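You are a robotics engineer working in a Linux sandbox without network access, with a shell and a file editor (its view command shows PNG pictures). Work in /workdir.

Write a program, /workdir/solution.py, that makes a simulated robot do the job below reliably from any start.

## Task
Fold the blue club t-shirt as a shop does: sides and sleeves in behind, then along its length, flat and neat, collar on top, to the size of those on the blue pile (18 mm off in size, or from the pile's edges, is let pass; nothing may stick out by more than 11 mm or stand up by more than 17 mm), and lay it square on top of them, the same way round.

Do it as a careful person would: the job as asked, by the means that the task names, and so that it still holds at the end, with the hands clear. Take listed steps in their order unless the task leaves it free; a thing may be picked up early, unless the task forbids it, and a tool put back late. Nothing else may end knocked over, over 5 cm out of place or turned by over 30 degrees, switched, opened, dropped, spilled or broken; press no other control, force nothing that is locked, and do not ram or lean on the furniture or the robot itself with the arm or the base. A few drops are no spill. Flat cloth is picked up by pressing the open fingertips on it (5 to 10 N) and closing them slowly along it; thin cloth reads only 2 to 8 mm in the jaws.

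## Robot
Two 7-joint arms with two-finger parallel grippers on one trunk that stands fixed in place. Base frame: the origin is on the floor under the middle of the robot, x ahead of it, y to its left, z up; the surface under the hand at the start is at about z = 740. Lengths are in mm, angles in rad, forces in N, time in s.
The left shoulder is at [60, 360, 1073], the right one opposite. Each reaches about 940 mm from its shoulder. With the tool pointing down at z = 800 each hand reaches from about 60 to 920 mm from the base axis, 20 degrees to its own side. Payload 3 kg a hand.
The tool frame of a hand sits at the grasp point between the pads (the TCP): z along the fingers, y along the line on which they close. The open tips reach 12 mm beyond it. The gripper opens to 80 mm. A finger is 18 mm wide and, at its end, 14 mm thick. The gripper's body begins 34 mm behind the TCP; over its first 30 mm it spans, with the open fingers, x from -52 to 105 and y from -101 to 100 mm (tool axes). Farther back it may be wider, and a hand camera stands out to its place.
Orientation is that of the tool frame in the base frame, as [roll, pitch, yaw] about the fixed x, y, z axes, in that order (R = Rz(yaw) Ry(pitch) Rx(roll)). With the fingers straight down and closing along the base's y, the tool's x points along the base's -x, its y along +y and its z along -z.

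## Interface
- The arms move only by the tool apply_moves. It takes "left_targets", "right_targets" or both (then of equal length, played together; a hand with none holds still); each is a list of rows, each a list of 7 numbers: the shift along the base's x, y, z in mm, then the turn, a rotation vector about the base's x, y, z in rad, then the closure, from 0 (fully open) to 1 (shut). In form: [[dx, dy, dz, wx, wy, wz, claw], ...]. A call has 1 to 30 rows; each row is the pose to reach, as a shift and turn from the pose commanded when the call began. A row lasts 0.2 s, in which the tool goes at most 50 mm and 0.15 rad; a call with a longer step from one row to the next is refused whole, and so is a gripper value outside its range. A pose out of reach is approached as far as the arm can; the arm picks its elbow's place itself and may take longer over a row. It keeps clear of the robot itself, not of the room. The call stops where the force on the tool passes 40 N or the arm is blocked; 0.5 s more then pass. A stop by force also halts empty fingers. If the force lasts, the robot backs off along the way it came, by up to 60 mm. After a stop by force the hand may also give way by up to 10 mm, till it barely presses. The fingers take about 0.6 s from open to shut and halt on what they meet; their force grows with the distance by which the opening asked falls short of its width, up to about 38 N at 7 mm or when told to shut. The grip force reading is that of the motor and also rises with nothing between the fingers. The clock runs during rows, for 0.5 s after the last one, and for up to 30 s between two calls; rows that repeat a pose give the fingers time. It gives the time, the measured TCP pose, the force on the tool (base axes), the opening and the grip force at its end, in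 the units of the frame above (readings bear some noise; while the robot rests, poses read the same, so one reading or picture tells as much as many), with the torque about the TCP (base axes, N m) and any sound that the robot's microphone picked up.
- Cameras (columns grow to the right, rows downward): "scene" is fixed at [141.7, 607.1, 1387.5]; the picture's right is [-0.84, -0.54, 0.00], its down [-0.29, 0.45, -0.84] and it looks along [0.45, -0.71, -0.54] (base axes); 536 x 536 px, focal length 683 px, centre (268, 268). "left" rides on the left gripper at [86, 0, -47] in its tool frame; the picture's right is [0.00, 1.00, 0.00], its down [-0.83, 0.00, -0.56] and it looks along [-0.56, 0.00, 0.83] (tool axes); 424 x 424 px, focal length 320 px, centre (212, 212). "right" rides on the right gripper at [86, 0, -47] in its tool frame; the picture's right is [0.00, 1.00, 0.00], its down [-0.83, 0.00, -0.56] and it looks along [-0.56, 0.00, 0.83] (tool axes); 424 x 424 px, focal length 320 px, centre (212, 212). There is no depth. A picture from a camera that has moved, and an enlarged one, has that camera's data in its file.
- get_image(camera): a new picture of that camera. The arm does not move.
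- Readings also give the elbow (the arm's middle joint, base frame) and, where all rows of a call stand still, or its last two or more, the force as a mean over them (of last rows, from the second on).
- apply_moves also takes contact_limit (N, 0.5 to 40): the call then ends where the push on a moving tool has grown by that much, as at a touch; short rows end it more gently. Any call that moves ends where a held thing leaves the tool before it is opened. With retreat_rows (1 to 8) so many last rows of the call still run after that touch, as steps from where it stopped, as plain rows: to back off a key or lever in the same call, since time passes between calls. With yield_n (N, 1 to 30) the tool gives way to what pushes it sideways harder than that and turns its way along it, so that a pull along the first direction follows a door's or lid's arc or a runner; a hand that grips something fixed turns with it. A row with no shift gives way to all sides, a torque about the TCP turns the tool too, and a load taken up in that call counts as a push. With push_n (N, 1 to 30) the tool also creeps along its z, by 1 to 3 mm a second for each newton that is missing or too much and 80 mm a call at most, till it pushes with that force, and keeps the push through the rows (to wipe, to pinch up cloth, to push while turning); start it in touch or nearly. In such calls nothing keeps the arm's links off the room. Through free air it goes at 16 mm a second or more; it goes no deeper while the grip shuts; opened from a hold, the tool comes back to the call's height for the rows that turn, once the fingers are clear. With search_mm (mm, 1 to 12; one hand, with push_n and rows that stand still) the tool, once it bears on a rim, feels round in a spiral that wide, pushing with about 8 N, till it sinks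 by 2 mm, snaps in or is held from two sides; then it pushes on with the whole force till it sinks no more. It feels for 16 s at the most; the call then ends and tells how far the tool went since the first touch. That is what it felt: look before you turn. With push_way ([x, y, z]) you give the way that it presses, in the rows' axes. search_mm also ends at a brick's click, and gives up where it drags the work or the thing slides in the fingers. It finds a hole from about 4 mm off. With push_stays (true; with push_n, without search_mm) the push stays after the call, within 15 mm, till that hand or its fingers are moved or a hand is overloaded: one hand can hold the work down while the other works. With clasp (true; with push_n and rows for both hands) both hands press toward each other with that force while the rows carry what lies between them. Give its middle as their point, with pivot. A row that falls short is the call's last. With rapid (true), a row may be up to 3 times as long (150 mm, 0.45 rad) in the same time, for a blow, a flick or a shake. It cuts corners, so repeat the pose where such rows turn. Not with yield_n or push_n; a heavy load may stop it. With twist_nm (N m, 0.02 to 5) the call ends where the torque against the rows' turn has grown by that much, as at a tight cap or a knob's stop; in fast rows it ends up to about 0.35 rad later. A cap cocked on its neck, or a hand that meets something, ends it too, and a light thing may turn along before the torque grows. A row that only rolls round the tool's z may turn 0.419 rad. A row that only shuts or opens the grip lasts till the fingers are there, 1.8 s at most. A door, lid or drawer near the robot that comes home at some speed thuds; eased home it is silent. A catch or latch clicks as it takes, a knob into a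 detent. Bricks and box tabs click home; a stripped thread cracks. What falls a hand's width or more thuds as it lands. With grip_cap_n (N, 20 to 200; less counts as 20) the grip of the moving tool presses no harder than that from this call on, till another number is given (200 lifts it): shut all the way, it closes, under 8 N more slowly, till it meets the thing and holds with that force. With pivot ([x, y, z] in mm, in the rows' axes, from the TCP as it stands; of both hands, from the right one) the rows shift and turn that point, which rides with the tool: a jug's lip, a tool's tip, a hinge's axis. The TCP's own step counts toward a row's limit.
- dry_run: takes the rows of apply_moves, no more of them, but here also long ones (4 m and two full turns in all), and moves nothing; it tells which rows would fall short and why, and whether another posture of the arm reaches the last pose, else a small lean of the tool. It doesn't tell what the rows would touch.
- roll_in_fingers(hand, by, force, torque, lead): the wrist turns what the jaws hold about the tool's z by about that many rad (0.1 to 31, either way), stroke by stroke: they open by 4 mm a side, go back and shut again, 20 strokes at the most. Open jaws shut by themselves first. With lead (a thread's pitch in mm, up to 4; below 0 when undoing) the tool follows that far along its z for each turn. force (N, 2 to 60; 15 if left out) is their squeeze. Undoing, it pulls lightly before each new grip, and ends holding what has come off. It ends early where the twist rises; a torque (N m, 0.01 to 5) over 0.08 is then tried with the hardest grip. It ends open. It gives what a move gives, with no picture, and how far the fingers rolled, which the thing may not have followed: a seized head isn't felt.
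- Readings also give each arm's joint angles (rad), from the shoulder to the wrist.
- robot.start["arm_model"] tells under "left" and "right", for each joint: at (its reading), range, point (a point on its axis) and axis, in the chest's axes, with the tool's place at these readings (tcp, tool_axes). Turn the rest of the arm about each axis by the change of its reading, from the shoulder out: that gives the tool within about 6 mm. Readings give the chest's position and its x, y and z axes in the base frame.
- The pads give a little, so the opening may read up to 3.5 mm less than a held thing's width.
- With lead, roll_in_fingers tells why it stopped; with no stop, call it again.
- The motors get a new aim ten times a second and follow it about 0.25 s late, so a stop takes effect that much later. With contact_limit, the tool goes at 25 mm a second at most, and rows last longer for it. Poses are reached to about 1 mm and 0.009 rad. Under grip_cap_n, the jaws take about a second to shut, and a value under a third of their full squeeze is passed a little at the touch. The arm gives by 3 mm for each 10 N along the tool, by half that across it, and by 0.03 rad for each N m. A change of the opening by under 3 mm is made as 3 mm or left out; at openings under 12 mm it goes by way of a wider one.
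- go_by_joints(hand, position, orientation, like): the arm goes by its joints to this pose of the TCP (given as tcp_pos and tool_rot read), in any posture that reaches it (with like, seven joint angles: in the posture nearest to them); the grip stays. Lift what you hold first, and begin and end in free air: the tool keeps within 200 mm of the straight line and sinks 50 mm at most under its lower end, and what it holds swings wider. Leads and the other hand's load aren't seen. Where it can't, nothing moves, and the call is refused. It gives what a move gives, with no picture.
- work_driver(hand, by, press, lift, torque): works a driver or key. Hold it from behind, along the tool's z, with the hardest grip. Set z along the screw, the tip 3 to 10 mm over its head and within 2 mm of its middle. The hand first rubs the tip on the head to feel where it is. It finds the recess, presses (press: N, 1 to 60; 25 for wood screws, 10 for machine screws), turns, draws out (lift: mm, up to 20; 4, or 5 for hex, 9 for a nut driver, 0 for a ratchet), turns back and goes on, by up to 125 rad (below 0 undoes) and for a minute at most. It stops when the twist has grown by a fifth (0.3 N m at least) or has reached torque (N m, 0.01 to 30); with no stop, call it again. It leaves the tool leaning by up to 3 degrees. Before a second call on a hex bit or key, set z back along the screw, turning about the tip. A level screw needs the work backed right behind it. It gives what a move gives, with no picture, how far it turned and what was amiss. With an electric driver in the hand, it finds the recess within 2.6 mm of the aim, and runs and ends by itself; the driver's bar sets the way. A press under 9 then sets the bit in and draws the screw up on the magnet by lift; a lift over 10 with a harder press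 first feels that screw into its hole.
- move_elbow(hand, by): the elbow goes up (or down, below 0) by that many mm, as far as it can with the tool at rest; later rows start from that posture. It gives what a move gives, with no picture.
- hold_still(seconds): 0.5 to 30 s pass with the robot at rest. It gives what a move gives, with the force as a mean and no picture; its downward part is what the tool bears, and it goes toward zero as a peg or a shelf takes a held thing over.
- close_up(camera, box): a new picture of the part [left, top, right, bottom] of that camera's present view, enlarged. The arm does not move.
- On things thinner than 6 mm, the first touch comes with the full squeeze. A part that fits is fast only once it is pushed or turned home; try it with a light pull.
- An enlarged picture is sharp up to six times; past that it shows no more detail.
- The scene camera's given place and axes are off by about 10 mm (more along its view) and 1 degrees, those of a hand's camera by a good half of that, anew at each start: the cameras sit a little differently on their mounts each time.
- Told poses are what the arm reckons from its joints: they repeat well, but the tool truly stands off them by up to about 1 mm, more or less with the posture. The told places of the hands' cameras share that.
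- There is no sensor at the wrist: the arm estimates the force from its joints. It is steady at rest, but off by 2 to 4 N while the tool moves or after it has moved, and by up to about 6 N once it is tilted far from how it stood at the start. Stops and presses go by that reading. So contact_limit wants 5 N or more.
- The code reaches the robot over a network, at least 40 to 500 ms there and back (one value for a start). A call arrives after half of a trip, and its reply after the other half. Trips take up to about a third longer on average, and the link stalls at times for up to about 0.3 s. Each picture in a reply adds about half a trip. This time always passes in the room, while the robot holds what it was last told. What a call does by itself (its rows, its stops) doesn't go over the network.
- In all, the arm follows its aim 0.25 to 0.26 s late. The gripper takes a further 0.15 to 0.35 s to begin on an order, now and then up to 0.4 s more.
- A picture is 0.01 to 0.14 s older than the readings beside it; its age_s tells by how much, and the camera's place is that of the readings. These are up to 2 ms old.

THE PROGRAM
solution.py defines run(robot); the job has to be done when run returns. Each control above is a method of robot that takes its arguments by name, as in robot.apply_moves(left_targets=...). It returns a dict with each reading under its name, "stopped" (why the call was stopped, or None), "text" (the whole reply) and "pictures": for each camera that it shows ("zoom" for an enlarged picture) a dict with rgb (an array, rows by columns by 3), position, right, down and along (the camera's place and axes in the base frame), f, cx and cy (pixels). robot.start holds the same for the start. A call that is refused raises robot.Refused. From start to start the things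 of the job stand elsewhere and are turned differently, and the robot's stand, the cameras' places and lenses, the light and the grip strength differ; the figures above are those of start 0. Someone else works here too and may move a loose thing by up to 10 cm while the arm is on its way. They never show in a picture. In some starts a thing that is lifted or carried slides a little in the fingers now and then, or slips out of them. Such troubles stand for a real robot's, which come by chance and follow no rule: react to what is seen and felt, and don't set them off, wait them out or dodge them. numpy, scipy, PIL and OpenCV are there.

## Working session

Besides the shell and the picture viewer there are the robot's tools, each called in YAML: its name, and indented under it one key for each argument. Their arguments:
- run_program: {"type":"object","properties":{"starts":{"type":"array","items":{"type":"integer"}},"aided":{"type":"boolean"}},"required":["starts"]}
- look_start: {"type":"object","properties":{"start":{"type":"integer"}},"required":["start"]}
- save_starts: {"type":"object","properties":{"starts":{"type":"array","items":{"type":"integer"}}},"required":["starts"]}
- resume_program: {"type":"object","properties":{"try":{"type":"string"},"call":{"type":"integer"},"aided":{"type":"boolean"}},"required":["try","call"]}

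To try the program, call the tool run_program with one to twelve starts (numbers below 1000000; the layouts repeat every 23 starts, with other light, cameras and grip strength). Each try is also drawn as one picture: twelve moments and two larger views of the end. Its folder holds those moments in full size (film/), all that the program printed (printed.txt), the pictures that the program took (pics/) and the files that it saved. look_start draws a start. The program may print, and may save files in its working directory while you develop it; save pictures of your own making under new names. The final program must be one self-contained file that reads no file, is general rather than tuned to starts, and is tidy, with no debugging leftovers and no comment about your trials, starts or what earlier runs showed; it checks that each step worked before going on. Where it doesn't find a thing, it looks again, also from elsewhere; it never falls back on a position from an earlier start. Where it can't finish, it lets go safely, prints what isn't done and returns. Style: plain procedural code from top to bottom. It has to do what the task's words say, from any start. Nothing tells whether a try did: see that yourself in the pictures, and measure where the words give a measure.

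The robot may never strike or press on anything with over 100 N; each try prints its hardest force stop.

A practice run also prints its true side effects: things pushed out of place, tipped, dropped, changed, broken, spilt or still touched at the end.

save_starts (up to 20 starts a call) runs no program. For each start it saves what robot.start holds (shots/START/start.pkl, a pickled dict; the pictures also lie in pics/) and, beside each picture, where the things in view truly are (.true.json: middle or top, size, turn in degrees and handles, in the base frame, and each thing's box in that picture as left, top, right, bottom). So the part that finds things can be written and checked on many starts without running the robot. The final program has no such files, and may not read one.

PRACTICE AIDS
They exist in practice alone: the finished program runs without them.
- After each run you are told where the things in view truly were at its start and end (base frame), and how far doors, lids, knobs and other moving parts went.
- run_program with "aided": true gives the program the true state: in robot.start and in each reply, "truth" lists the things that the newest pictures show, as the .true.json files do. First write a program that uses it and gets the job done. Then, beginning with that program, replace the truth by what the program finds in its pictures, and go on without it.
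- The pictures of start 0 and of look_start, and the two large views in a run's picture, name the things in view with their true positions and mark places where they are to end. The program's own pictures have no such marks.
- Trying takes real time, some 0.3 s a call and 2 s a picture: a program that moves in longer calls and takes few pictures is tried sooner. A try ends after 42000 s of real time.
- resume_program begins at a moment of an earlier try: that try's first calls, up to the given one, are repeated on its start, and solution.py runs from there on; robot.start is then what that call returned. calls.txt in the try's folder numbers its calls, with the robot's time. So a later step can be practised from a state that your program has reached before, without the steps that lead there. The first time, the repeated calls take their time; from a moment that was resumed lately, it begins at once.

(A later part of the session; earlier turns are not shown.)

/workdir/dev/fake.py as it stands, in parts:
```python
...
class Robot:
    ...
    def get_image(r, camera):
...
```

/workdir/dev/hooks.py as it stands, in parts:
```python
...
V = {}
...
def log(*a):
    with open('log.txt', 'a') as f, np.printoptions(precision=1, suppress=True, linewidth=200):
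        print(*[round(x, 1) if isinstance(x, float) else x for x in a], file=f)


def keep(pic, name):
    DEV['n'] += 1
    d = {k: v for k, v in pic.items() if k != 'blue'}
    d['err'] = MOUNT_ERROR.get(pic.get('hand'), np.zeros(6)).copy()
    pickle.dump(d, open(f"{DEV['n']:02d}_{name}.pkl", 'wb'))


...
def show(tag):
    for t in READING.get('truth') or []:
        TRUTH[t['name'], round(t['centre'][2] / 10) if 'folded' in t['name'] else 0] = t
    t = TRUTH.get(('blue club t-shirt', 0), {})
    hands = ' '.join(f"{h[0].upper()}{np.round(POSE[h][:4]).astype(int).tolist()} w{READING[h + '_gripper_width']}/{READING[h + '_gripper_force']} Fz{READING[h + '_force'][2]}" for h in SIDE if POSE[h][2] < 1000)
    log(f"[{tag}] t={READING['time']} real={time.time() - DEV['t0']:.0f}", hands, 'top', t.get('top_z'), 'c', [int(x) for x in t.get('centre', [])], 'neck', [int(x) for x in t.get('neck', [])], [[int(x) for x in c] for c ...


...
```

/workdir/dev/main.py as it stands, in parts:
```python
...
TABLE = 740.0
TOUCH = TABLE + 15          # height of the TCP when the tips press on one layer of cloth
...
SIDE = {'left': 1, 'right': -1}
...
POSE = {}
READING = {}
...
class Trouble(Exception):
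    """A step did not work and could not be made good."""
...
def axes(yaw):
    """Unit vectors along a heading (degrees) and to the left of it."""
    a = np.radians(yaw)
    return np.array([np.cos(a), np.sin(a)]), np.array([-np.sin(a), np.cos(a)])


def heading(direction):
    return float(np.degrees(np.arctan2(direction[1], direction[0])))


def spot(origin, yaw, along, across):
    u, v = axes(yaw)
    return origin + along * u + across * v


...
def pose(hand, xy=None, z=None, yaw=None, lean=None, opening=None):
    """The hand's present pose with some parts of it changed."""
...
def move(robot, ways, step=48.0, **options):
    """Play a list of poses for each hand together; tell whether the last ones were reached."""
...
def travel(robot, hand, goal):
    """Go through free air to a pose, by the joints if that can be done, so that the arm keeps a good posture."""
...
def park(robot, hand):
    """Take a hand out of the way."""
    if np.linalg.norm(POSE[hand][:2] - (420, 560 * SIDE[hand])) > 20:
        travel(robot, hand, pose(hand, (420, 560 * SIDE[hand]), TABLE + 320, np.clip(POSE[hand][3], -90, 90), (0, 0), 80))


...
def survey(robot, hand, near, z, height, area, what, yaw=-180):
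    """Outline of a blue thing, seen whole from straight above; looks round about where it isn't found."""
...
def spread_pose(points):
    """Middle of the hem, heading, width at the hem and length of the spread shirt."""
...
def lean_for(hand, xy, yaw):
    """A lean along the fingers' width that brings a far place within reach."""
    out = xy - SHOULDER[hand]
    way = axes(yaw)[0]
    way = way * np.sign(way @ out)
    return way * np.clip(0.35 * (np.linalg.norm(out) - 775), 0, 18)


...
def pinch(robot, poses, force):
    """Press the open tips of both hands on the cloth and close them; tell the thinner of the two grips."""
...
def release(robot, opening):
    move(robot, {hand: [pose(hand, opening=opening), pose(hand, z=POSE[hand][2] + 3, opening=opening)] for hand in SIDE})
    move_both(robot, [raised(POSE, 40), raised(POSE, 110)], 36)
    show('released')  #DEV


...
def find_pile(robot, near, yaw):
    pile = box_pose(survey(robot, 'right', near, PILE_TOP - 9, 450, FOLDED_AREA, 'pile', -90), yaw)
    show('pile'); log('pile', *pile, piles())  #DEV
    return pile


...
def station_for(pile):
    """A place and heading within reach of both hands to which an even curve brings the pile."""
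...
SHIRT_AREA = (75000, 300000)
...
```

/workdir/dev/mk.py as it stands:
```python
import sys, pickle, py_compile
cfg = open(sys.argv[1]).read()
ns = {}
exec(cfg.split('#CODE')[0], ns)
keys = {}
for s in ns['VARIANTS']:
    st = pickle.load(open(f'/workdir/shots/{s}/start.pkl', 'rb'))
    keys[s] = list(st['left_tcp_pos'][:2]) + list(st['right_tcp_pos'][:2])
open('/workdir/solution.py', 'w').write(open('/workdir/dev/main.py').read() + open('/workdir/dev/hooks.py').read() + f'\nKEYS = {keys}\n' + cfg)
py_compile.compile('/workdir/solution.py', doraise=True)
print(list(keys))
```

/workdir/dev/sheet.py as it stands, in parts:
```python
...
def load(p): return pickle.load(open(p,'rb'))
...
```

```bash
cd /workdir/runs; for s in 300 302 305 306 309 301; do echo == $s; grep -E "^\[down|^\[shoved|!!|wanted|^pile" 018_start$s/log.txt | cut -c1-260; done; ls 018_start309; grep -n "apply_moves" 018_start309/calls.txt | tail -30 | cut -c1-300
```

```text
== 300
pile [ 717.  -397.9] 24.8 205.5 235.0 []
pile [ 716.4 -398.1] 25.0 205.3 234.7 []
[down] t=149.5 real=1842 R[771, -514, 764, -69] w80.0/0.1 Fz1.3 top None c [] neck [] []
   !! stopped in row 13 (right hand): the force on the tool passed its limit at 40 N (the readings are from after the stop); the commanded pose is now the measured one [] [[628.0, -240.0, 764.0, -69.0, 3.0, -6.0]]
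[shoved] t=152.8 real=1857 R[704, -368, 763, -66] w80.0/0.0 Fz0.2 top None c [] neck [] []
   wanted [ 579.1 -135.6] 25.0 [ 628.  -240.4  764.   -69.5] off 0.0
pile [ 658.5 -262.7] 27.4 205.8 234.4 []
[down] t=168.5 real=1894 R[718, -377, 764, -67] w80.0/0.0 Fz1.3 top None c [] neck [] []
[shoved] t=171.7 real=1912 R[636, -236, 763, -67] w80.0/0.0 Fz1.0 top None c [] neck [] []
   wanted [ 583.9 -133.7] 27.4 [ 637.3 -236.4  764.   -67.1] off 0.0
pile [ 592.8 -130.3] 26.5 205.8 234.4 []
pile now []
   !! stopped in row 6 (right hand): the force on the tool changed by as much as was asked; the commanded pose now lies on the row's line, as far along as the tool got [] [[531.0, -5.0, 757.0, 121.0, 12.0, -25.0]]
[down] t=269.2 real=3540 R[532, -5, 757, 121] w80.0/0.2 Fz2.7 top None c [] neck [] []
   !! stopped in row 8 (right hand): the force on the tool passed its limit at 40 N (the readings are from after the stop); the commanded pose is now the measured one [] [[658.0, -302.0, 757.0, 120.0, 12.0, -25.0]]
[shoved] t=271.6 real=3585 R[574, -77, 760, 117] w80.0/0.1 Fz-0.6 top None c [] neck [] []
   wanted [ 704.7 -403.6] 25.0 [ 658.2 -301.8  757.   119.5] off 1.0
pile [ 619.9 -184.7] 20.6 220.7 268.8 []
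[down] t=297.0 real=3658 R[566, -56, 757, 115] w80.0/0.0 Fz2.1 top None c [] neck [] []
[shoved] t=301.8 real=3744 R[657, -301, 757, 120] w80.0/0.0 Fz0.5 top None c [] neck [] []
   wanted [ 707.6 -402.3] 25.0 [ 656.6 -302.5  757.   119.5] off -4.0
pile [ 723.9 -397.6] 23.9 220.8 269.1 []
== 302
pile [ 555.3 -568.2] 15.1 203.0 232.0 []
pile [ 555.1 -568.5] 15.3 202.9 232.0 []
[down] t=123.9 real=1721 R[588, -690, 763, -80] w79.9/0.1 Fz0.4 top None c [] neck [] []
   !! stopped in row 25 (right hand): the force on the tool passed its limit at 40 N (the readings are from after the stop); the commanded pose is now the measured one [] [[446.0, -246.0, 764.0, -79.0, 2.0, -7.0]]
[shoved] t=129.4 real=1746 R[470, -315, 766, -77] w79.9/0.1 Fz0.0 top None c [] neck [] []
   wanted [ 415.7 -135.4] 15.3 [ 445.8 -245.8  764.   -79.2] off 0.0
pile [ 459.9 -202.1] 16.6 203.9 231.3 []
[down] t=140.4 real=1772 R[496, -323, 764, -78] w79.9/0.0 Fz0.3 top None c [] neck [] []
[shoved] t=142.6 real=1782 R[468, -240, 764, -78] w79.9/0.1 Fz-0.2 top None c [] neck [] []
   wanted [ 434.9 -130.2] 16.6 [ 467.6 -239.9  764.   -77.9] off 0.0
pile [ 439.7 -131.3] 15.5 203.6 232.0 []
pile now []
[down] t=218.9 real=3165 R[403, 3, 757, 110] w79.9/0.0 Fz2.1 top None c [] neck [] []
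[shoved] t=225.1 real=3391 R[506, -468, 757, 109] w79.9/0.0 Fz1.7 top None c [] neck [] []
   wanted [ 535.5 -573.8] 15.3 [ 506.5 -466.9  757.   109.8] off 0.1
pile [ 556.5 -570. ] 14.4 223.5 259.9 []
== 305
pile [ 544.8 -526.4] 7.7 203.4 233.3 []
pile [ 544.2 -526.5] 7.8 203.3 233.0 []
   !! stopped in row 6 (right hand): the force on the tool passed its limit at 40 N (the readings are from after the stop); the commanded pose is now the measured one [] [[561.0, -652.0, 764.0, -87.0, 1.0, -7.0]]
[down] t=127.2 real=1668 R[562, -652, 765, -87] w79.6/0.1 Fz5.5 top None c [] neck [] []
   !! stopped in row 23 (right hand): the force on the tool passed its limit at 40 N (the readings are from after the stop); the commanded pose is now the measured one [] [[488.0, -246.0, 764.0, -87.0, 1.0, -7.0]]
[shoved] t=132.4 real=1692 R[499, -298, 765, -85] w79.6/0.1 Fz3.2 top None c [] neck [] []
   wanted [ 472.4 -132.4] 7.8 [ 487.9 -246.1  764.   -86.7] off 0.0
pile [ 503.8 -182.9] 8.2 202.1 232.3 []
[down] t=142.1 real=1715 R[522, -308, 764, -86] w79.6/0.0 Fz2.6 top None c [] neck [] []
[shoved] t=144.0 real=1723 R[509, -244, 764, -86] w79.6/0.1 Fz2.7 top None c [] neck [] []
   wanted [ 493.6 -129.5] 8.2 [ 510.  -243.   764.   -86.3] off 0.0
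pile [ 498.4 -131.3] 6.5 203.6 232.9 []
   !! stopped in row 2 (left hand): the force on the tool changed by as much as was asked; the commanded pose now lies on the row's line, as far along as the tool got [] [[521.0, 215.0, 757.0, -84.0, 2.0, -17.0], [529.0, 131.0, 757.0, 96.0, -2.0, 17.0]]
pile now []
   !! stopped in row 6 (right hand): the force on the tool changed by as much as was asked; the commanded pose now lies on the row's line, as far along as the tool got [] [[482.0, 7.0, 757.0, 101.0, 3.0, -28.0]]
[down] t=224.6 real=3168 R[482, 7, 757, 101] w80.0/0.0 Fz3.1 top None c [] neck [] []
   !! stopped in row 10 (right hand): the force on the tool passed its limit at 40 N (the readings are from after the stop); the commanded pose is now the measured one [] [[511.0, -419.0, 757.0, 102.0, 4.0, -28.0]]
[shoved] t=227.1 real=3243 R[498, -111, 761, 98] w80.0/0.1 Fz2.0 top None c [] neck [] []
   wanted [ 526.9 -528.8] 7.8 [ 511.3 -419.2  757.   102.3] off -0.7
pile [ 508.5 -223.4] 2.4 219.6 264.3 []
[down] t=249.2 real=3305 R[499, -86, 757, 97] w80.0/0.0 Fz4.3 top None c [] neck [] []
[shoved] t=253.8 real=3447 R[513, -418, 757, 102] w80.0/0.0 Fz0.5 top None c [] neck [] []
   wanted [ 531.8 -528.2] 7.8 [ 513.3 -418.9  757.   102.3] off -3.7
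pile [ 553.7 -523.3] 7.1 220.7 264.7 []
== 306
pile [ 604.6 -427.7] -8.0 202.2 234.7 []
pile [ 603.3 -428.2] -8.2 202.8 233.4 []
[down] t=120.1 real=1621 R[595, -555, 763, -103] w79.8/0.0 Fz-1.4 top None c [] neck [] []
   !! stopped in row 7 (right hand): the force on the tool passed its limit at 40 N (the readings are from after the stop); the commanded pose is now the measured one [] [[621.0, -244.0, 764.0, -89.0, 1.0, -7.0]]
[shoved] t=122.0 real=1628 R[608, -503, 765, -99] w79.8/0.0 Fz-0.9 top None c [] neck [] []
   wanted [ 599.4 -131. ] 5.8 [ 620.7 -243.8  764.   -88.7] off 9.8
pile [ 610.5 -388.3] -6.9 202.9 231.3 []
[down] t=134.7 real=1660 R[605, -514, 764, -101] w79.8/0.0 Fz-0.7 top None c [] neck [] []
   !! stopped in row 9 (right hand): the force on the tool passed its limit at 40 N (the readings are from after the stop); the commanded pose is now the measured one [] [[622.0, -244.0, 764.0, -89.0, 1.0, -7.0]]
[shoved] t=136.9 real=1671 R[625, -434, 765, -95] w79.8/0.0 Fz0.1 top None c [] neck [] []
   wanted [ 600.5 -130.9] 5.8 [ 622.3 -243.7  764.   -88.7] off 10.3
pile [ 618.1 -319.9] -2.5 203.2 231.8 []
[down] t=149.7 real=1702 R[621, -446, 763, -97] w79.8/0.1 Fz0.5 top None c [] neck [] []
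[shoved] t=153.1 real=1716 R[622, -243, 765, -89] w80.0/0.1 Fz-0.6 top None c [] neck [] []
   wanted [ 602.3 -130.7] 5.8 [ 622.9 -243.6  764.   -88.7] off 9.1
pile [ 612.5 -131.1] 3.4 203.2 231.6 []
   !! stopped in row 2 (left hand): the force on the tool changed by as much as was asked; the commanded pose now lies on the row's line, as far along as the tool got [] [[535.0, 213.0, 757.0, -84.0, 2.0, -17.0], [543.0, 130.0, 757.0, 96.0, -2.0, 17.0]]
pile now []
[down] t=234.4 real=3220 R[612, 8, 757, 98] w79.8/0.0 Fz1.3 top None c [] neck [] []
[shoved] t=238.9 real=3396 R[616, -319, 757, 87] w80.0/0.1 Fz-1.3 top None c [] neck [] []
   wanted [ 592.6 -426.7] -8.2 [ 616.5 -318.4  757.    86.3] off 8.2
pile [ 588.  -424.8] -8.3 213.3 261.4 []
== 309
pile [ 550.4 -427.2] -9.5 202.6 233.1 []
pile [ 550.4 -427.3] -9.6 202.6 233.0 []
[down] t=133.1 real=1983 R[533, -552, 764, -104] w80.0/0.0 Fz0.5 top None c [] neck [] []
   !! stopped in row 8 (right hand): the force on the tool passed its limit at 40 N (the readings are from after the stop); the commanded pose is now the measured one [] [[570.0, -244.0, 764.0, -98.0, -0.0, -7.0]]
[shoved] t=135.3 real=1991 R[551, -480, 767, -101] w80.0/0.1 Fz-0.3 top None c [] neck [] []
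   wanted [ 572.9 -129.2] -3.6 [ 569.8 -243.6  764.   -98.1] off 4.2
pile [ 563.3 -367.4] -7.9 204.0 231.1 []
[down] t=147.8 real=2024 R[549, -493, 763, -102] w80.0/0.0 Fz-0.3 top None c [] neck [] []
   !! stopped in row 10 (right hand): the force on the tool passed its limit at 40 N (the readings are from after the stop); the commanded pose is now the measured one [] [[572.0, -244.0, 764.0, -98.0, -0.0, -7.0]]
[shoved] t=150.3 real=2037 R[569, -396, 765, -97] w80.0/0.1 Fz1.7 top None c [] neck [] []
   wanted [ 575.1 -129.4] -3.6 [ 571.5 -243.7  764.   -98.1] off 3.7
pile [ 575.2 -283.3] -4.0 202.7 230.5 []
[down] t=162.6 real=2072 R[567, -409, 764, -98] w80.0/0.1 Fz0.5 top None c [] neck [] []
   !! stopped in row 7 (right hand): the force on the tool passed its limit at 40 N (the readings are from after the stop); the commanded pose is now the measured one [] [[571.0, -244.0, 764.0, -98.0, -0.0, -7.0]]
[shoved] t=164.4 real=2080 R[576, -366, 766, -96] w80.0/0.0 Fz-0.5 top None c [] neck [] []
   wanted [ 578.2 -129.6] -3.6 [ 571.3 -243.7  764.   -98.1] off 0.4
pile [ 578.3 -253.2] -3.2 202.9 230.9 []
   !! stopped in row 2 (right hand): the force on the tool changed by as much as was asked; the commanded pose now lies on the row's line, as far along as the tool got [] [[538.0, 211.0, 757.0, -83.0, 2.0, -17.0], [549.0, 127.0, 757.0, 97.0, -2.0, 17.0]]
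   !! None ['left hand out of reach, approached as far as the arm can: row 28 (row 28: the arm is stretched; short by 17.0 mm and 0.0 rad)'] [[737.0, -219.0, 1060.0, -93.0, 19.0, -18.0], [733.0, -305.0, 1060.0, 87.0, 21.0, 16.0]]
!! no way to the pile
   !! None ['left hand out of reach, approached as far as the arm can: row 1 (row 1: the arm is stretched; short by 21.0 mm and 0.017 rad)'] [[479.0, -205.0, 812.0, -93.0, -1.0, -17.0], [474.0, -291.0, 812.0, 87.0, 1.0, 17.0]]
   !! None ['left hand out of reach, approached as far as the arm can: row 1 (row 1: the arm is stretched; short by 11.0 mm and 0.0 rad)'] [[728.0, -206.0, 1167.0, -93.0, 18.0, -18.0], [732.0, -308.0, 1153.0, 86.0, 21.0, 16.0]]
pile now []
[down] t=261.3 real=3316 R[594, -115, 757, 91] w79.2/0.0 Fz4.6 top None c [] neck [] []
[shoved] t=264.5 real=3417 R[570, -319, 757, 85] w79.5/0.0 Fz2.7 top None c [] neck [] []
   wanted [ 543.4 -426.1] -9.6 [ 569.5 -318.5  757.    84.9] off 7.7
pile [ 546.2 -429.4] -9.8 203.3 230.8 []
== 301
pile [ 713.9 -429.8] -0.3 202.0 232.7 []
pile [ 714.3 -429.7] -0.2 202.8 232.7 []
[down] t=130.7 real=1808 R[729, -556, 764, -95] w80.1/0.1 Fz-1.6 top None c [] neck [] []
[shoved] t=136.1 real=1832 R[705, -234, 764, -73] w80.1/0.1 Fz-1.2 top None c [] neck [] []
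   wanted [ 649.2 -133.2] 21.8 [ 705.7 -233.9  764.   -72.7] off 15.1
pile [ 659.1 -128.6] 20.4 204.7 232.0 []
   !! stopped in row 2 (left hand): the force on the tool changed by as much as was asked; the commanded pose now lies on the row's line, as far along as the tool got [] [[524.0, 214.0, 757.0, -84.0, 2.0, -17.0], [533.0, 131.0, 757.0, 96.0, -2.0, 17.0]]
pile now []
[down] t=214.8 real=3156 R[624, 7, 757, 115] w79.8/0.1 Fz0.3 top None c [] neck [] []
[shoved] t=219.6 real=3320 R[720, -319, 757, 94] w80.1/0.1 Fz-2.6 top None c [] neck [] []
   wanted [ 705.3 -429.7] -0.2 [ 719.8 -318.4  757.    94.3] off 14.1
pile [ 711.  -430.7] -1.8 212.9 262.6 []
01_shirt.pkl
02_pile.pkl
03_pile.pkl
04_shirt.pkl
05_shirt.pkl
06_shirt.pkl
07_pile.pkl
08_pile.pkl
09_pile.pkl
10_pile.pkl
11_pile.pkl
12_pile.pkl
13_pile.pkl
14_shirt.pkl
15_hangS.pkl
16_placed.pkl
17_placed.pkl
18_splaced.pkl
19_splaced.pkl
20_splaced.pkl
21_splaced.pkl
22_splaced.pkl
23_pile.pkl
calls.txt
film
film.png
log.txt
pics
printed.txt
solution.py
86:86 159.9 s apply_moves
87:87 162.6 s apply_moves
88:88 164.4 s apply_moves
89:89 165.2 s apply_moves
90:90 167.4 s apply_moves
99:99 179.8 s apply_moves
101:101 186.0 s apply_moves
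102:102 189.0 s apply_moves
103:103 190.8 s apply_moves
104:104 192.5 s apply_moves
105:105 198.7 s apply_moves
106:106 199.5 s apply_moves
107:107 200.3 s apply_moves
108:108 207.8 s apply_moves
111:111 210.8 s apply_moves
112:112 213.6 s apply_moves
113:113 214.5 s apply_moves
114:114 216.5 s apply_moves
116:116 220.0 s apply_moves
118:118 223.6 s apply_moves
119:119 224.8 s apply_moves
120:120 230.6 s apply_moves
121:121 232.4 s apply_moves
123:123 237.0 s apply_moves
125:125 243.6 s apply_moves
140:140 258.6 s apply_moves
141:141 261.3 s apply_moves
142:142 264.5 s apply_moves
143:143 265.3 s apply_moves
144:144 266.7 s apply_moves
```

```bash
cd /workdir/runs; for r in 010 011 013 014 015 016 018; do echo == $r; for d in ${r}_*; do n=$(grep -c "passed its limit" $d/log.txt 2>/dev/null); m=$(grep -c "^\[shoved" $d/log.txt); echo -n "$d:$n/$m  "; done; echo; done; for r in 011_start0 014_start0 015_start1 016_start0; do echo "=== $r"; awk '/^def shove/,/^def (slide|station)/' $r/solution.py | head -50; head -1 $r/log.txt | cut -c1-500; done
```

```text
== 010
010_start0:0/0  010_start1:0/0  010_start12:0/0  010_start18:0/0  010_start19:0/0  010_start21:0/0  010_start3:0/0  010_start5:0/0  010_start7:0/0  010_start9:0/0  
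== 011
011_start0:0/0  011_start1:0/0  011_start12:0/0  011_start14:0/0  011_start18:0/0  011_start19:0/0  011_start22:0/0  011_start3:0/0  011_start4:0/0  011_start5:0/0  011_start7:0/0  011_start9:0/0  
== 013
013_start0:0/0  013_start1:0/0  013_start12:0/0  013_start14:0/0  013_start18:0/0  013_start19:0/0  013_start22:0/0  013_start3:0/0  013_start4:0/0  013_start5:0/0  013_start7:0/0  013_start9:0/0  
== 014
014_start0:0/0  014_start1:0/0  014_start12:0/0  014_start14:0/0  014_start18:0/0  014_start19:0/0  014_start22:0/0  014_start3:0/0  014_start4:0/0  014_start5:0/0  014_start7:0/0  014_start9:0/0  
== 015
015_start1:0/2  015_start14:0/2  015_start18:0/2  015_start19:1/2  015_start21:0/2  015_start3:2/2  015_start4:0/2  015_start5:0/2  
== 016
016_start0:1/1  016_start1:0/2  016_start14:0/2  016_start19:0/2  016_start2:0/2  016_start3:0/2  
== 018
018_start300:2/4  018_start301:0/2  018_start302:1/3  018_start303:1/3  018_start304:1/3  018_start305:3/4  018_start306:2/4  018_start307:0/2  018_start308:1/3  018_start309:3/4  018_start310:1/3  018_start311:0/2  
=== 011_start0
{'a': 108, 'h': 80, 'topen': 40, 'ropen': 44, 'pu': 20, 'inset': 32, 'jaw': 180, 'gopen': 55, 'gforce': 9, 'lift': 70, 'cap': 0, 'fix': 0}
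=== 014_start0
{'W': 188, 's': 84, 'lam': 17, 'lopen': 44, 'stretch': 2, 'bow': 0.95, 'cr': 6, 'press': 0, 'd': 10, 'gopen': 50, 'gforce': 9, 'glean': 0, 'pitch': 0, 'slide': 10, 'rel': 0, 'patz': 12, 'again': 1}
=== 015_start1
def shove(robot, pile, goal):
    """Slide the pile to a goal with the open fingers of the right hand against a side of its lower shirt.

    From the left the hand leans back, so that it keeps clear of a shirt on top.
    """
    middle, yaw, wide, _ = pile
    u, v = axes(yaw)
    shift = goal - middle
    side = -np.sign(shift @ v)
    lean, tips, z = (42, 15, TABLE + 18) if side > 0 else (0, 9, TABLE + 23)
    contact = spot(middle, yaw, -0.3 * wide * (shift @ u) / abs(shift @ v), side * (wide / 2 + tips))
    clear = side * (25 if side > 0 else 10) * v

    def at(xy, height):
        return pose('right', xy, height, yaw + 90 * side, -lean * v, 80)

    if not travel(robot, {'right': [at(contact + clear, z + 130)], 'left': [parked('left')]}):
        raise Trouble('the hand could not reach the pile')
    move(robot, {'right': [at(contact + clear, z + 60)]})
    move(robot, {'right': [at(contact + clear, z)]}, step=10, contact_limit=8)
    show('down')  #DEV
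    move(robot, {'right': [at(contact, z)]}, step=8)
    move(robot, {'right': [at(contact + k * shift, z) for k in (0.02, 0.06, 0.94, 0.98, 1)]}, step=20)
    show('shoved')  #DEV
    move(robot, {'right': [at(contact + shift + side * 25 * v, height) for height in (z, z + 130)]}, step=30)


def station_for(pile):
{'s': 84, 'stretch': 2, 'lam': 17}
=== 016_start0
def shove(robot, pile, goal, goal_yaw):
    """Steer the pile sideways along a smooth curve, the open fingers of the right hand against a side of it.

    From the left the hand leans back to keep clear of a shirt on top, from the right a little forward to keep
    clear of what stands beside the pile.
    """
    middle, yaw, wide, _ = pile
    span = np.linalg.norm(goal - middle)
    side = -np.sign((goal - middle) @ axes(yaw)[1])
    lean, tips, z = (V['rlean'], V['rtips'], TABLE + V['rz']) if side > 0 else (-V['olean'], V['otips'], TABLE + V['oz'])
    curve = CubicHermiteSpline([0, 1], [middle, goal], [-side * span * axes(a)[1] for a in (yaw, goal_yaw)])
    off_middle = -side * np.clip(V['offc'] * np.radians(goal_yaw - yaw) / span, -25, 25)

    def at(share, gap=0.0, height=z):
        facing = heading(curve(share, 1)) + 90 * side
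        xy = spot(curve(share), facing, off_middle, side * (wide / 2 + tips + gap))
        return pose('right', xy, height, facing + side * (90 + V['taper']), -side * lean * axes(facing)[1], 80)

    gap = 25 if side > 0 else 12
    if not travel(robot, {'right': [at(0, gap, z + 130)], 'left': [parked('left')]}):
        raise Trouble('the hand could not reach the pile')
    move(robot, {'right': [at(0, gap, z + 30)]})
    move(robot, {'right': [at(0, gap)]}, step=10, contact_limit=8)
    show('down')  #DEV
    raised = POSE['right'][2] + 2 if READING['stopped'] else z
    shares = np.r_[6, 16, np.linspace(30, span - 16, int(span / 19)), span - 6, span] / span
    way = [at(0, 6, raised), at(0, 0, raised)] + [at(k, 0, raised if k * span < 35 else z) for k in shares]
    move(robot, {'right': way}, step=30)
    show('shoved'); log('   wanted', goal, goal_yaw, at(1)[:4], 'off', off_middle)  #DEV
    move(robot, {'right': [at(1, 25), at(1, 25, z + 130)]}, step=30)


def station_for(pile):
{'W': 188, 's': 84, 'lam': 17, 'lopen': 44, 'lforce': 9, 'stretch': 2, 'bow': 0.95, 'cr': 4, 'slide': 20, 'speed': 30, 'wait': 0, 'short': 18, 'sp': 103, 'again': 0, 'pv': 78, 'popen': 20, 'pst': (-100, -60, -20), 'patz': 12, 'tilt': 20, 'drape': 0, 'far': 825, 'rlean': 28, 'rtips': 14, 'rz': 17, 'olean': 7, 'otips': 13, 'oz': 24, 'offc': 12000, 'taper': 3}
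```

```bash
cd /workdir/runs; grep -B2 -A2 "passed its limit" 015_start19/log.txt 015_start3/log.txt 016_start0/log.txt | cut -c1-330; cd /workdir; python - <<'E'
import json,glob
for s in range(23):
    for f in glob.glob(f'shots/{s}/pics/*scene*.true.json'):
        d=json.load(open(f))
        d=d if isinstance(d,list) else d.get('things',d)
        p=[t for t in d if 'folded' in t['name']]
        sh=[t for t in d if 'club' in t['name'] and 'folded' not in t['name']]
        print(s,[( [round(x) for x in t['centre']], t['yaw']) for t in p][:1], [round(x) for x in sh[0]['centre']] if sh else None)
E
```

```text
015_start19/log.txt-   !! stopped in row 7 (right hand): the force on the tool changed by as much as was asked; the commanded pose now lies on the row's line, as far along as the tool got [] [[606.0, -505.0, 763.0, -86.0, 0.0, 0.0]]
015_start19/log.txt-[down] t=44.5 real=97 R[606, -505, 770, -86] w80.0/0.2 Fz1.7 top 747.0 c [532, 142, 742] neck [756, 141, 742] [[273, 326, 742], [271, -39, 743], [657, -133, 743], [661, 416, 743]]
015_start19/log.txt:   !! stopped in row 5 (right hand): the force on the tool passed its limit at 40 N (the readings are from after the stop); the commanded pose is now the measured one [] [[590.0, -410.0, 763.0, -86.0, 0.0, 0.0]]
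015_start19/log.txt-[shoved] t=47.4 real=110 R[605, -479, 769, -86] w80.0/0.0 Fz0.2 top 747.0 c [532, 142, 742] neck [756, 141, 742] [[273, 326, 742], [271, -39, 743], [657, -133, 743], [661, 416, 743]]
015_start19/log.txt-[pile] t=58.9 real=141  top 747.0 c [532, 142, 742] neck [756, 141, 742] [[273, 326, 742], [271, -39, 743], [657, -133, 743], [661, 416, 743]]
--
015_start3/log.txt-pile [ 534.5 -482.1] 21.0 202.6 232.5 [([537, -478, 771], 20.0), ([548, -476, 750], 18.0)]
015_start3/log.txt-[down] t=62.3 real=138 R[494, -346, 757, 111] w80.0/0.1 Fz0.9 top 748.0 c [531, -52, 742] neck [753, -19, 742] [[247, 91, 742], [301, -270, 743], [697, -305, 743], [616, 238, 743]]
015_start3/log.txt:   !! stopped in row 5 (right hand): the force on the tool passed its limit at 40 N (the readings are from after the stop); the commanded pose is now the measured one [] [[520.0, -456.0, 758.0, 111.0, 15.0, -39.0]]
015_start3/log.txt-[shoved] t=65.5 real=148 R[509, -399, 760, 111] w80.0/0.0 Fz-2.1 top 748.0 c [531, -52, 742] neck [753, -19, 742] [[247, 91, 742], [301, -270, 743], [697, -305, 743], [616, 238, 743]]
015_start3/log.txt:   !! stopped in row 3 (right hand): the force on the tool passed its limit at 40 N (the readings are from after the stop); the commanded pose is now the measured one [] [[511.0, -433.0, 888.0, 111.0, 15.0, -39.0]]
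015_start3/log.txt-[pile] t=70.4 real=163  top 748.0 c [531, -52, 742] neck [753, -19, 742] [[247, 91, 742], [301, -270, 743], [697, -305, 743], [616, 238, 743]]
015_start3/log.txt-pile [ 540.6 -539.2] 18.8 206.4 233.5 [([544, -537, 771], 20.0), ([554, -520, 750], 17.0)]
--
016_start0/log.txt-pile [ 577. -409.] 5.0 202.4 231.1 [([580, -407, 771], 6.0), ([592, -398, 750], 3.0)]
016_start0/log.txt-[down] t=107.5 real=1267 R[588, -534, 764, -88] w78.0/0.1 Fz-0.4 top 763.0 c [565, 176, 747] neck [784, 202, 742] [[306, 180, 742], [313, 129, 742], [681, 260, 745], [698, 117, 741]]
016_start0/log.txt:   !! stopped in row 15 (right hand): the force on the tool passed its limit at 40 N (the readings are from after the stop); the commanded pose is now the measured one [] [[563.0, -244.0, 764.0, -88.0, 1.0, -7.0]]
016_start0/log.txt-[shoved] t=111.0 real=1282 R[572, -345, 765, -88] w78.0/0.1 Fz-0.8 top 763.0 c [565, 176, 747] neck [784, 202, 742] [[306, 180, 742], [313, 129, 742], [681, 260, 745], [698, 117, 741]]
016_start0/log.txt-   wanted [ 552.7 -130. ] 5.0 [ 562.6 -243.7  764.   -88. ] off 0.0
0 [([580, -407, 771], -84.0)] [577, 90, 742]
1 [([717, -397, 771], -65.0)] [507, -2, 742]
2 [([714, -428, 771], -90.0)] [510, 39, 742]
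3 [([555, -565, 771], -75.0)] [531, -52, 742]
4 [([525, -415, 771], -85.0)] [557, 49, 742]
5 [([655, -333, 771], -93.0)] [584, 133, 742]
6 [([545, -524, 771], -82.0)] [513, -98, 742]
7 [([603, -425, 771], -98.0)] [547, 45, 742]
8 [([595, -447, 771], -81.0)] [531, 40, 742]
9 [([677, -556, 771], -73.0)] [538, -84, 742]
10 [([550, -425, 771], -99.0)] [556, -2, 742]
11 [([565, -496, 771], -91.0)] [555, -63, 742]
12 [([697, -452, 771], -66.0)] [535, 58, 742]
13 [([645, -511, 771], -81.0)] [576, -71, 742]
14 [([679, -449, 771], -101.0)] [552, -4, 742]
15 [([676, -491, 771], -97.0)] [544, -20, 742]
16 [([697, -410, 771], -87.0)] [525, 3, 742]
17 [([665, -410, 771], -100.0)] [544, 9, 742]
18 [([564, -547, 771], -102.0)] [539, -72, 742]
19 [([593, -384, 771], -86.0)] [532, 142, 742]
20 [([655, -451, 771], -80.0)] [538, 29, 742]
21 [([703, -525, 771], -85.0)] [572, -89, 742]
22 [([617, -561, 771], -83.0)] [579, -81, 742]
```

```bash
cd /workdir/dev; cat > p3.py <<'E'
BASE = dict(W=193, s=84, lam=17, firm=5, far=825, rlean=28, rtips=9, rz=17, olean=7, otips=13, oz=24, offc=12000, taper=4.5, drift=0.045, pace=19, climit=0, jaw=80)
VARIANTS = {}
#CODE
def shove(robot, pile, goal, goal_yaw):
    middle, yaw, wide, _ = pile
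    span = np.linalg.norm(goal - middle)
    side = -np.sign((goal - middle) @ axes(yaw)[1])
    goal = spot(goal, goal_yaw, -V['drift'] * span * max(0.0, 1 - abs(goal_yaw - yaw) / 60), 0)
    lean, tips, z = (V['rlean'], V['rtips'], TABLE + V['rz']) if side > 0 else (-V['olean'], V['otips'], TABLE + V['oz'])
    curve = CubicHermiteSpline([0, 1], [middle, goal], [-side * span * axes(a)[1] for a in (yaw, goal_yaw)])
    off_middle = -side * np.clip(V['offc'] * np.radians(goal_yaw - yaw) / span, -25, 25)

    def at(share, gap=0.0, height=z):
        facing = heading(curve(share, 1)) + 90 * side
        xy = spot(curve(share), facing, off_middle, side * (wide / 2 + tips + gap))
        return pose('right', xy, height, facing + side * (90 + V['taper']), -side * lean * axes(facing)[1], V['jaw'])

    gap = 28 if side > 0 else 14
    park(robot, 'left')
    if not travel(robot, 'right', at(0, gap, z + 140)):
        raise Trouble('the hand could not reach the pile')
    move(robot, {'right': [at(0, gap, z + 50)]})
    move(robot, {'right': [at(0, gap)]}, step=10, contact_limit=8)
    low = POSE['right'][2] + 2 if READING['stopped'] else z
    if low < z + 12:
        way = [at(0, 6, low), at(0, 0, low)]
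        way += [at(d / span, 0, low if d < 35 else z) for d in np.unique(np.r_[6, np.arange(16, span - 10, V['pace']), span - 6, span])]
        p0 = POSE['right'].copy()
        ok = move(robot, {'right': way}, step=30, **({'contact_limit': V['climit']} if V['climit'] else {}))
        log('PUSH', V['name'], 'out' if side < 0 else 'back', 'ok' if ok else 'STOP', 'went', np.linalg.norm(POSE['right'][:2] - p0[:2]) - gap, 'of', span, 'pose', POSE['right'][:6], 'want', at(0)[2:6], 'F', READING['right_force'], 'T', READING['right_wrist_torque'], 'w', READING['right_gripper_width'])
        if not ok:
            log('   text', READING['text'][:600].replace('\n', ' | '))
            r = robot.get_image(camera='scene'); READING['truth'] = r.get('truth'); show('x')
            keep(r['pictures']['scene'], 'stopS')
            log('   truth', [(t['centre'], t['yaw'] + 90, t.get('top_z'), t.get('tilt')) for t in r['truth'] if 'folded' in t['name']])
        move(robot, {'right': [pose('right', spot(POSE['right'][:2], POSE['right'][3], 25, 0))]}, step=30)
    move(robot, {'right': [pose('right', z=z + 140)]}, step=36)


def true_pile(robot):
    r = robot.get_image(camera='right')
    ts = sorted([t for t in r['truth'] if 'folded' in t['name']], key=lambda t: -t['centre'][2])
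    log('   piles', [(np.round(t['centre']).tolist(), t['yaw'] + 90) for t in ts])
    t = ts[0]
    return spot(np.array(t['centre'][:2]), t['yaw'] + 90, -3, -2), t['yaw'] + 90, 203, 233


def do_job(robot):
    pts = survey(robot, 'left', (540, 30), TABLE + 2, 600, SHIRT_AREA, 'shirt')
    hem, yaw, spread, length = spread_pose(pts)
    line = {'left': spot(hem, yaw, length - 47, -120), 'right': spot(hem, yaw, 14, -120)}
    yaws = {'left': yaw - 180, 'right': yaw}
    pinch(robot, {hand: pose(hand, xy, TOUCH, yaws[hand], lean_for(hand, xy, yaws[hand]), 30) for hand, xy in line.items()}, 7)
    dy = 330 - line['left'][1]
    move(robot, {h: [pose(h, z=TOUCH + 40), pose(h, POSE[h][:2] + (0, dy), TOUCH + 60), pose(h, POSE[h][:2] + (0, dy), TOUCH + 15)] for h in SIDE}, 40)
    release(robot, 30)
    home = find_pile(robot, (620, -450), 0)
    home = true_pile(robot)
    home = (spot(home[0], home[1], 0, 25), *home[1:])
    TRY = [dict(name='A'),
           dict(name='B', olean=0, oz=16, otips=11, rlean=28, rz=21),
           dict(name='C', olean=-12, oz=17, otips=11, rlean=20, rz=17),
           dict(name='D', climit=20),
           dict(name='E', olean=7, oz=16, rlean=36, rz=21, rtips=11),
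           dict(name='F', pace=9),
           dict(name='G', olean=0, oz=24, otips=11, rlean=28, rz=25)]
    pile = true_pile(robot)
    for t in TRY:
        V.update(BASE); V.update(t)
        for goal in (station_for(home), home[:2]):
            if abs((goal[0] - pile[0]) @ axes(pile[1])[1]) > 50:
                shove(robot, pile, *goal)
                pile = true_pile(robot)
E
python mk.py p3.py; python - <<'E'
import json,glob
f=glob.glob('/workdir/shots/0/pics/*scene*.true.json')[0]
d=json.load(open(f)); d=d if isinstance(d,list) else d.get('things',d)
print([t for t in d if 'folded' in t['name']][0])
E
```

```text
[]
{'name': 'folded blue t-shirt', 'centre': [580.0, -407.0, 771.0], 'size': [215.0, 244.0, 21.0], 'yaw': -84.0, 'tilt': 0, 'foot_top_z': [761.0, 781.0], 'box': [273, 196, 420, 271]}
```

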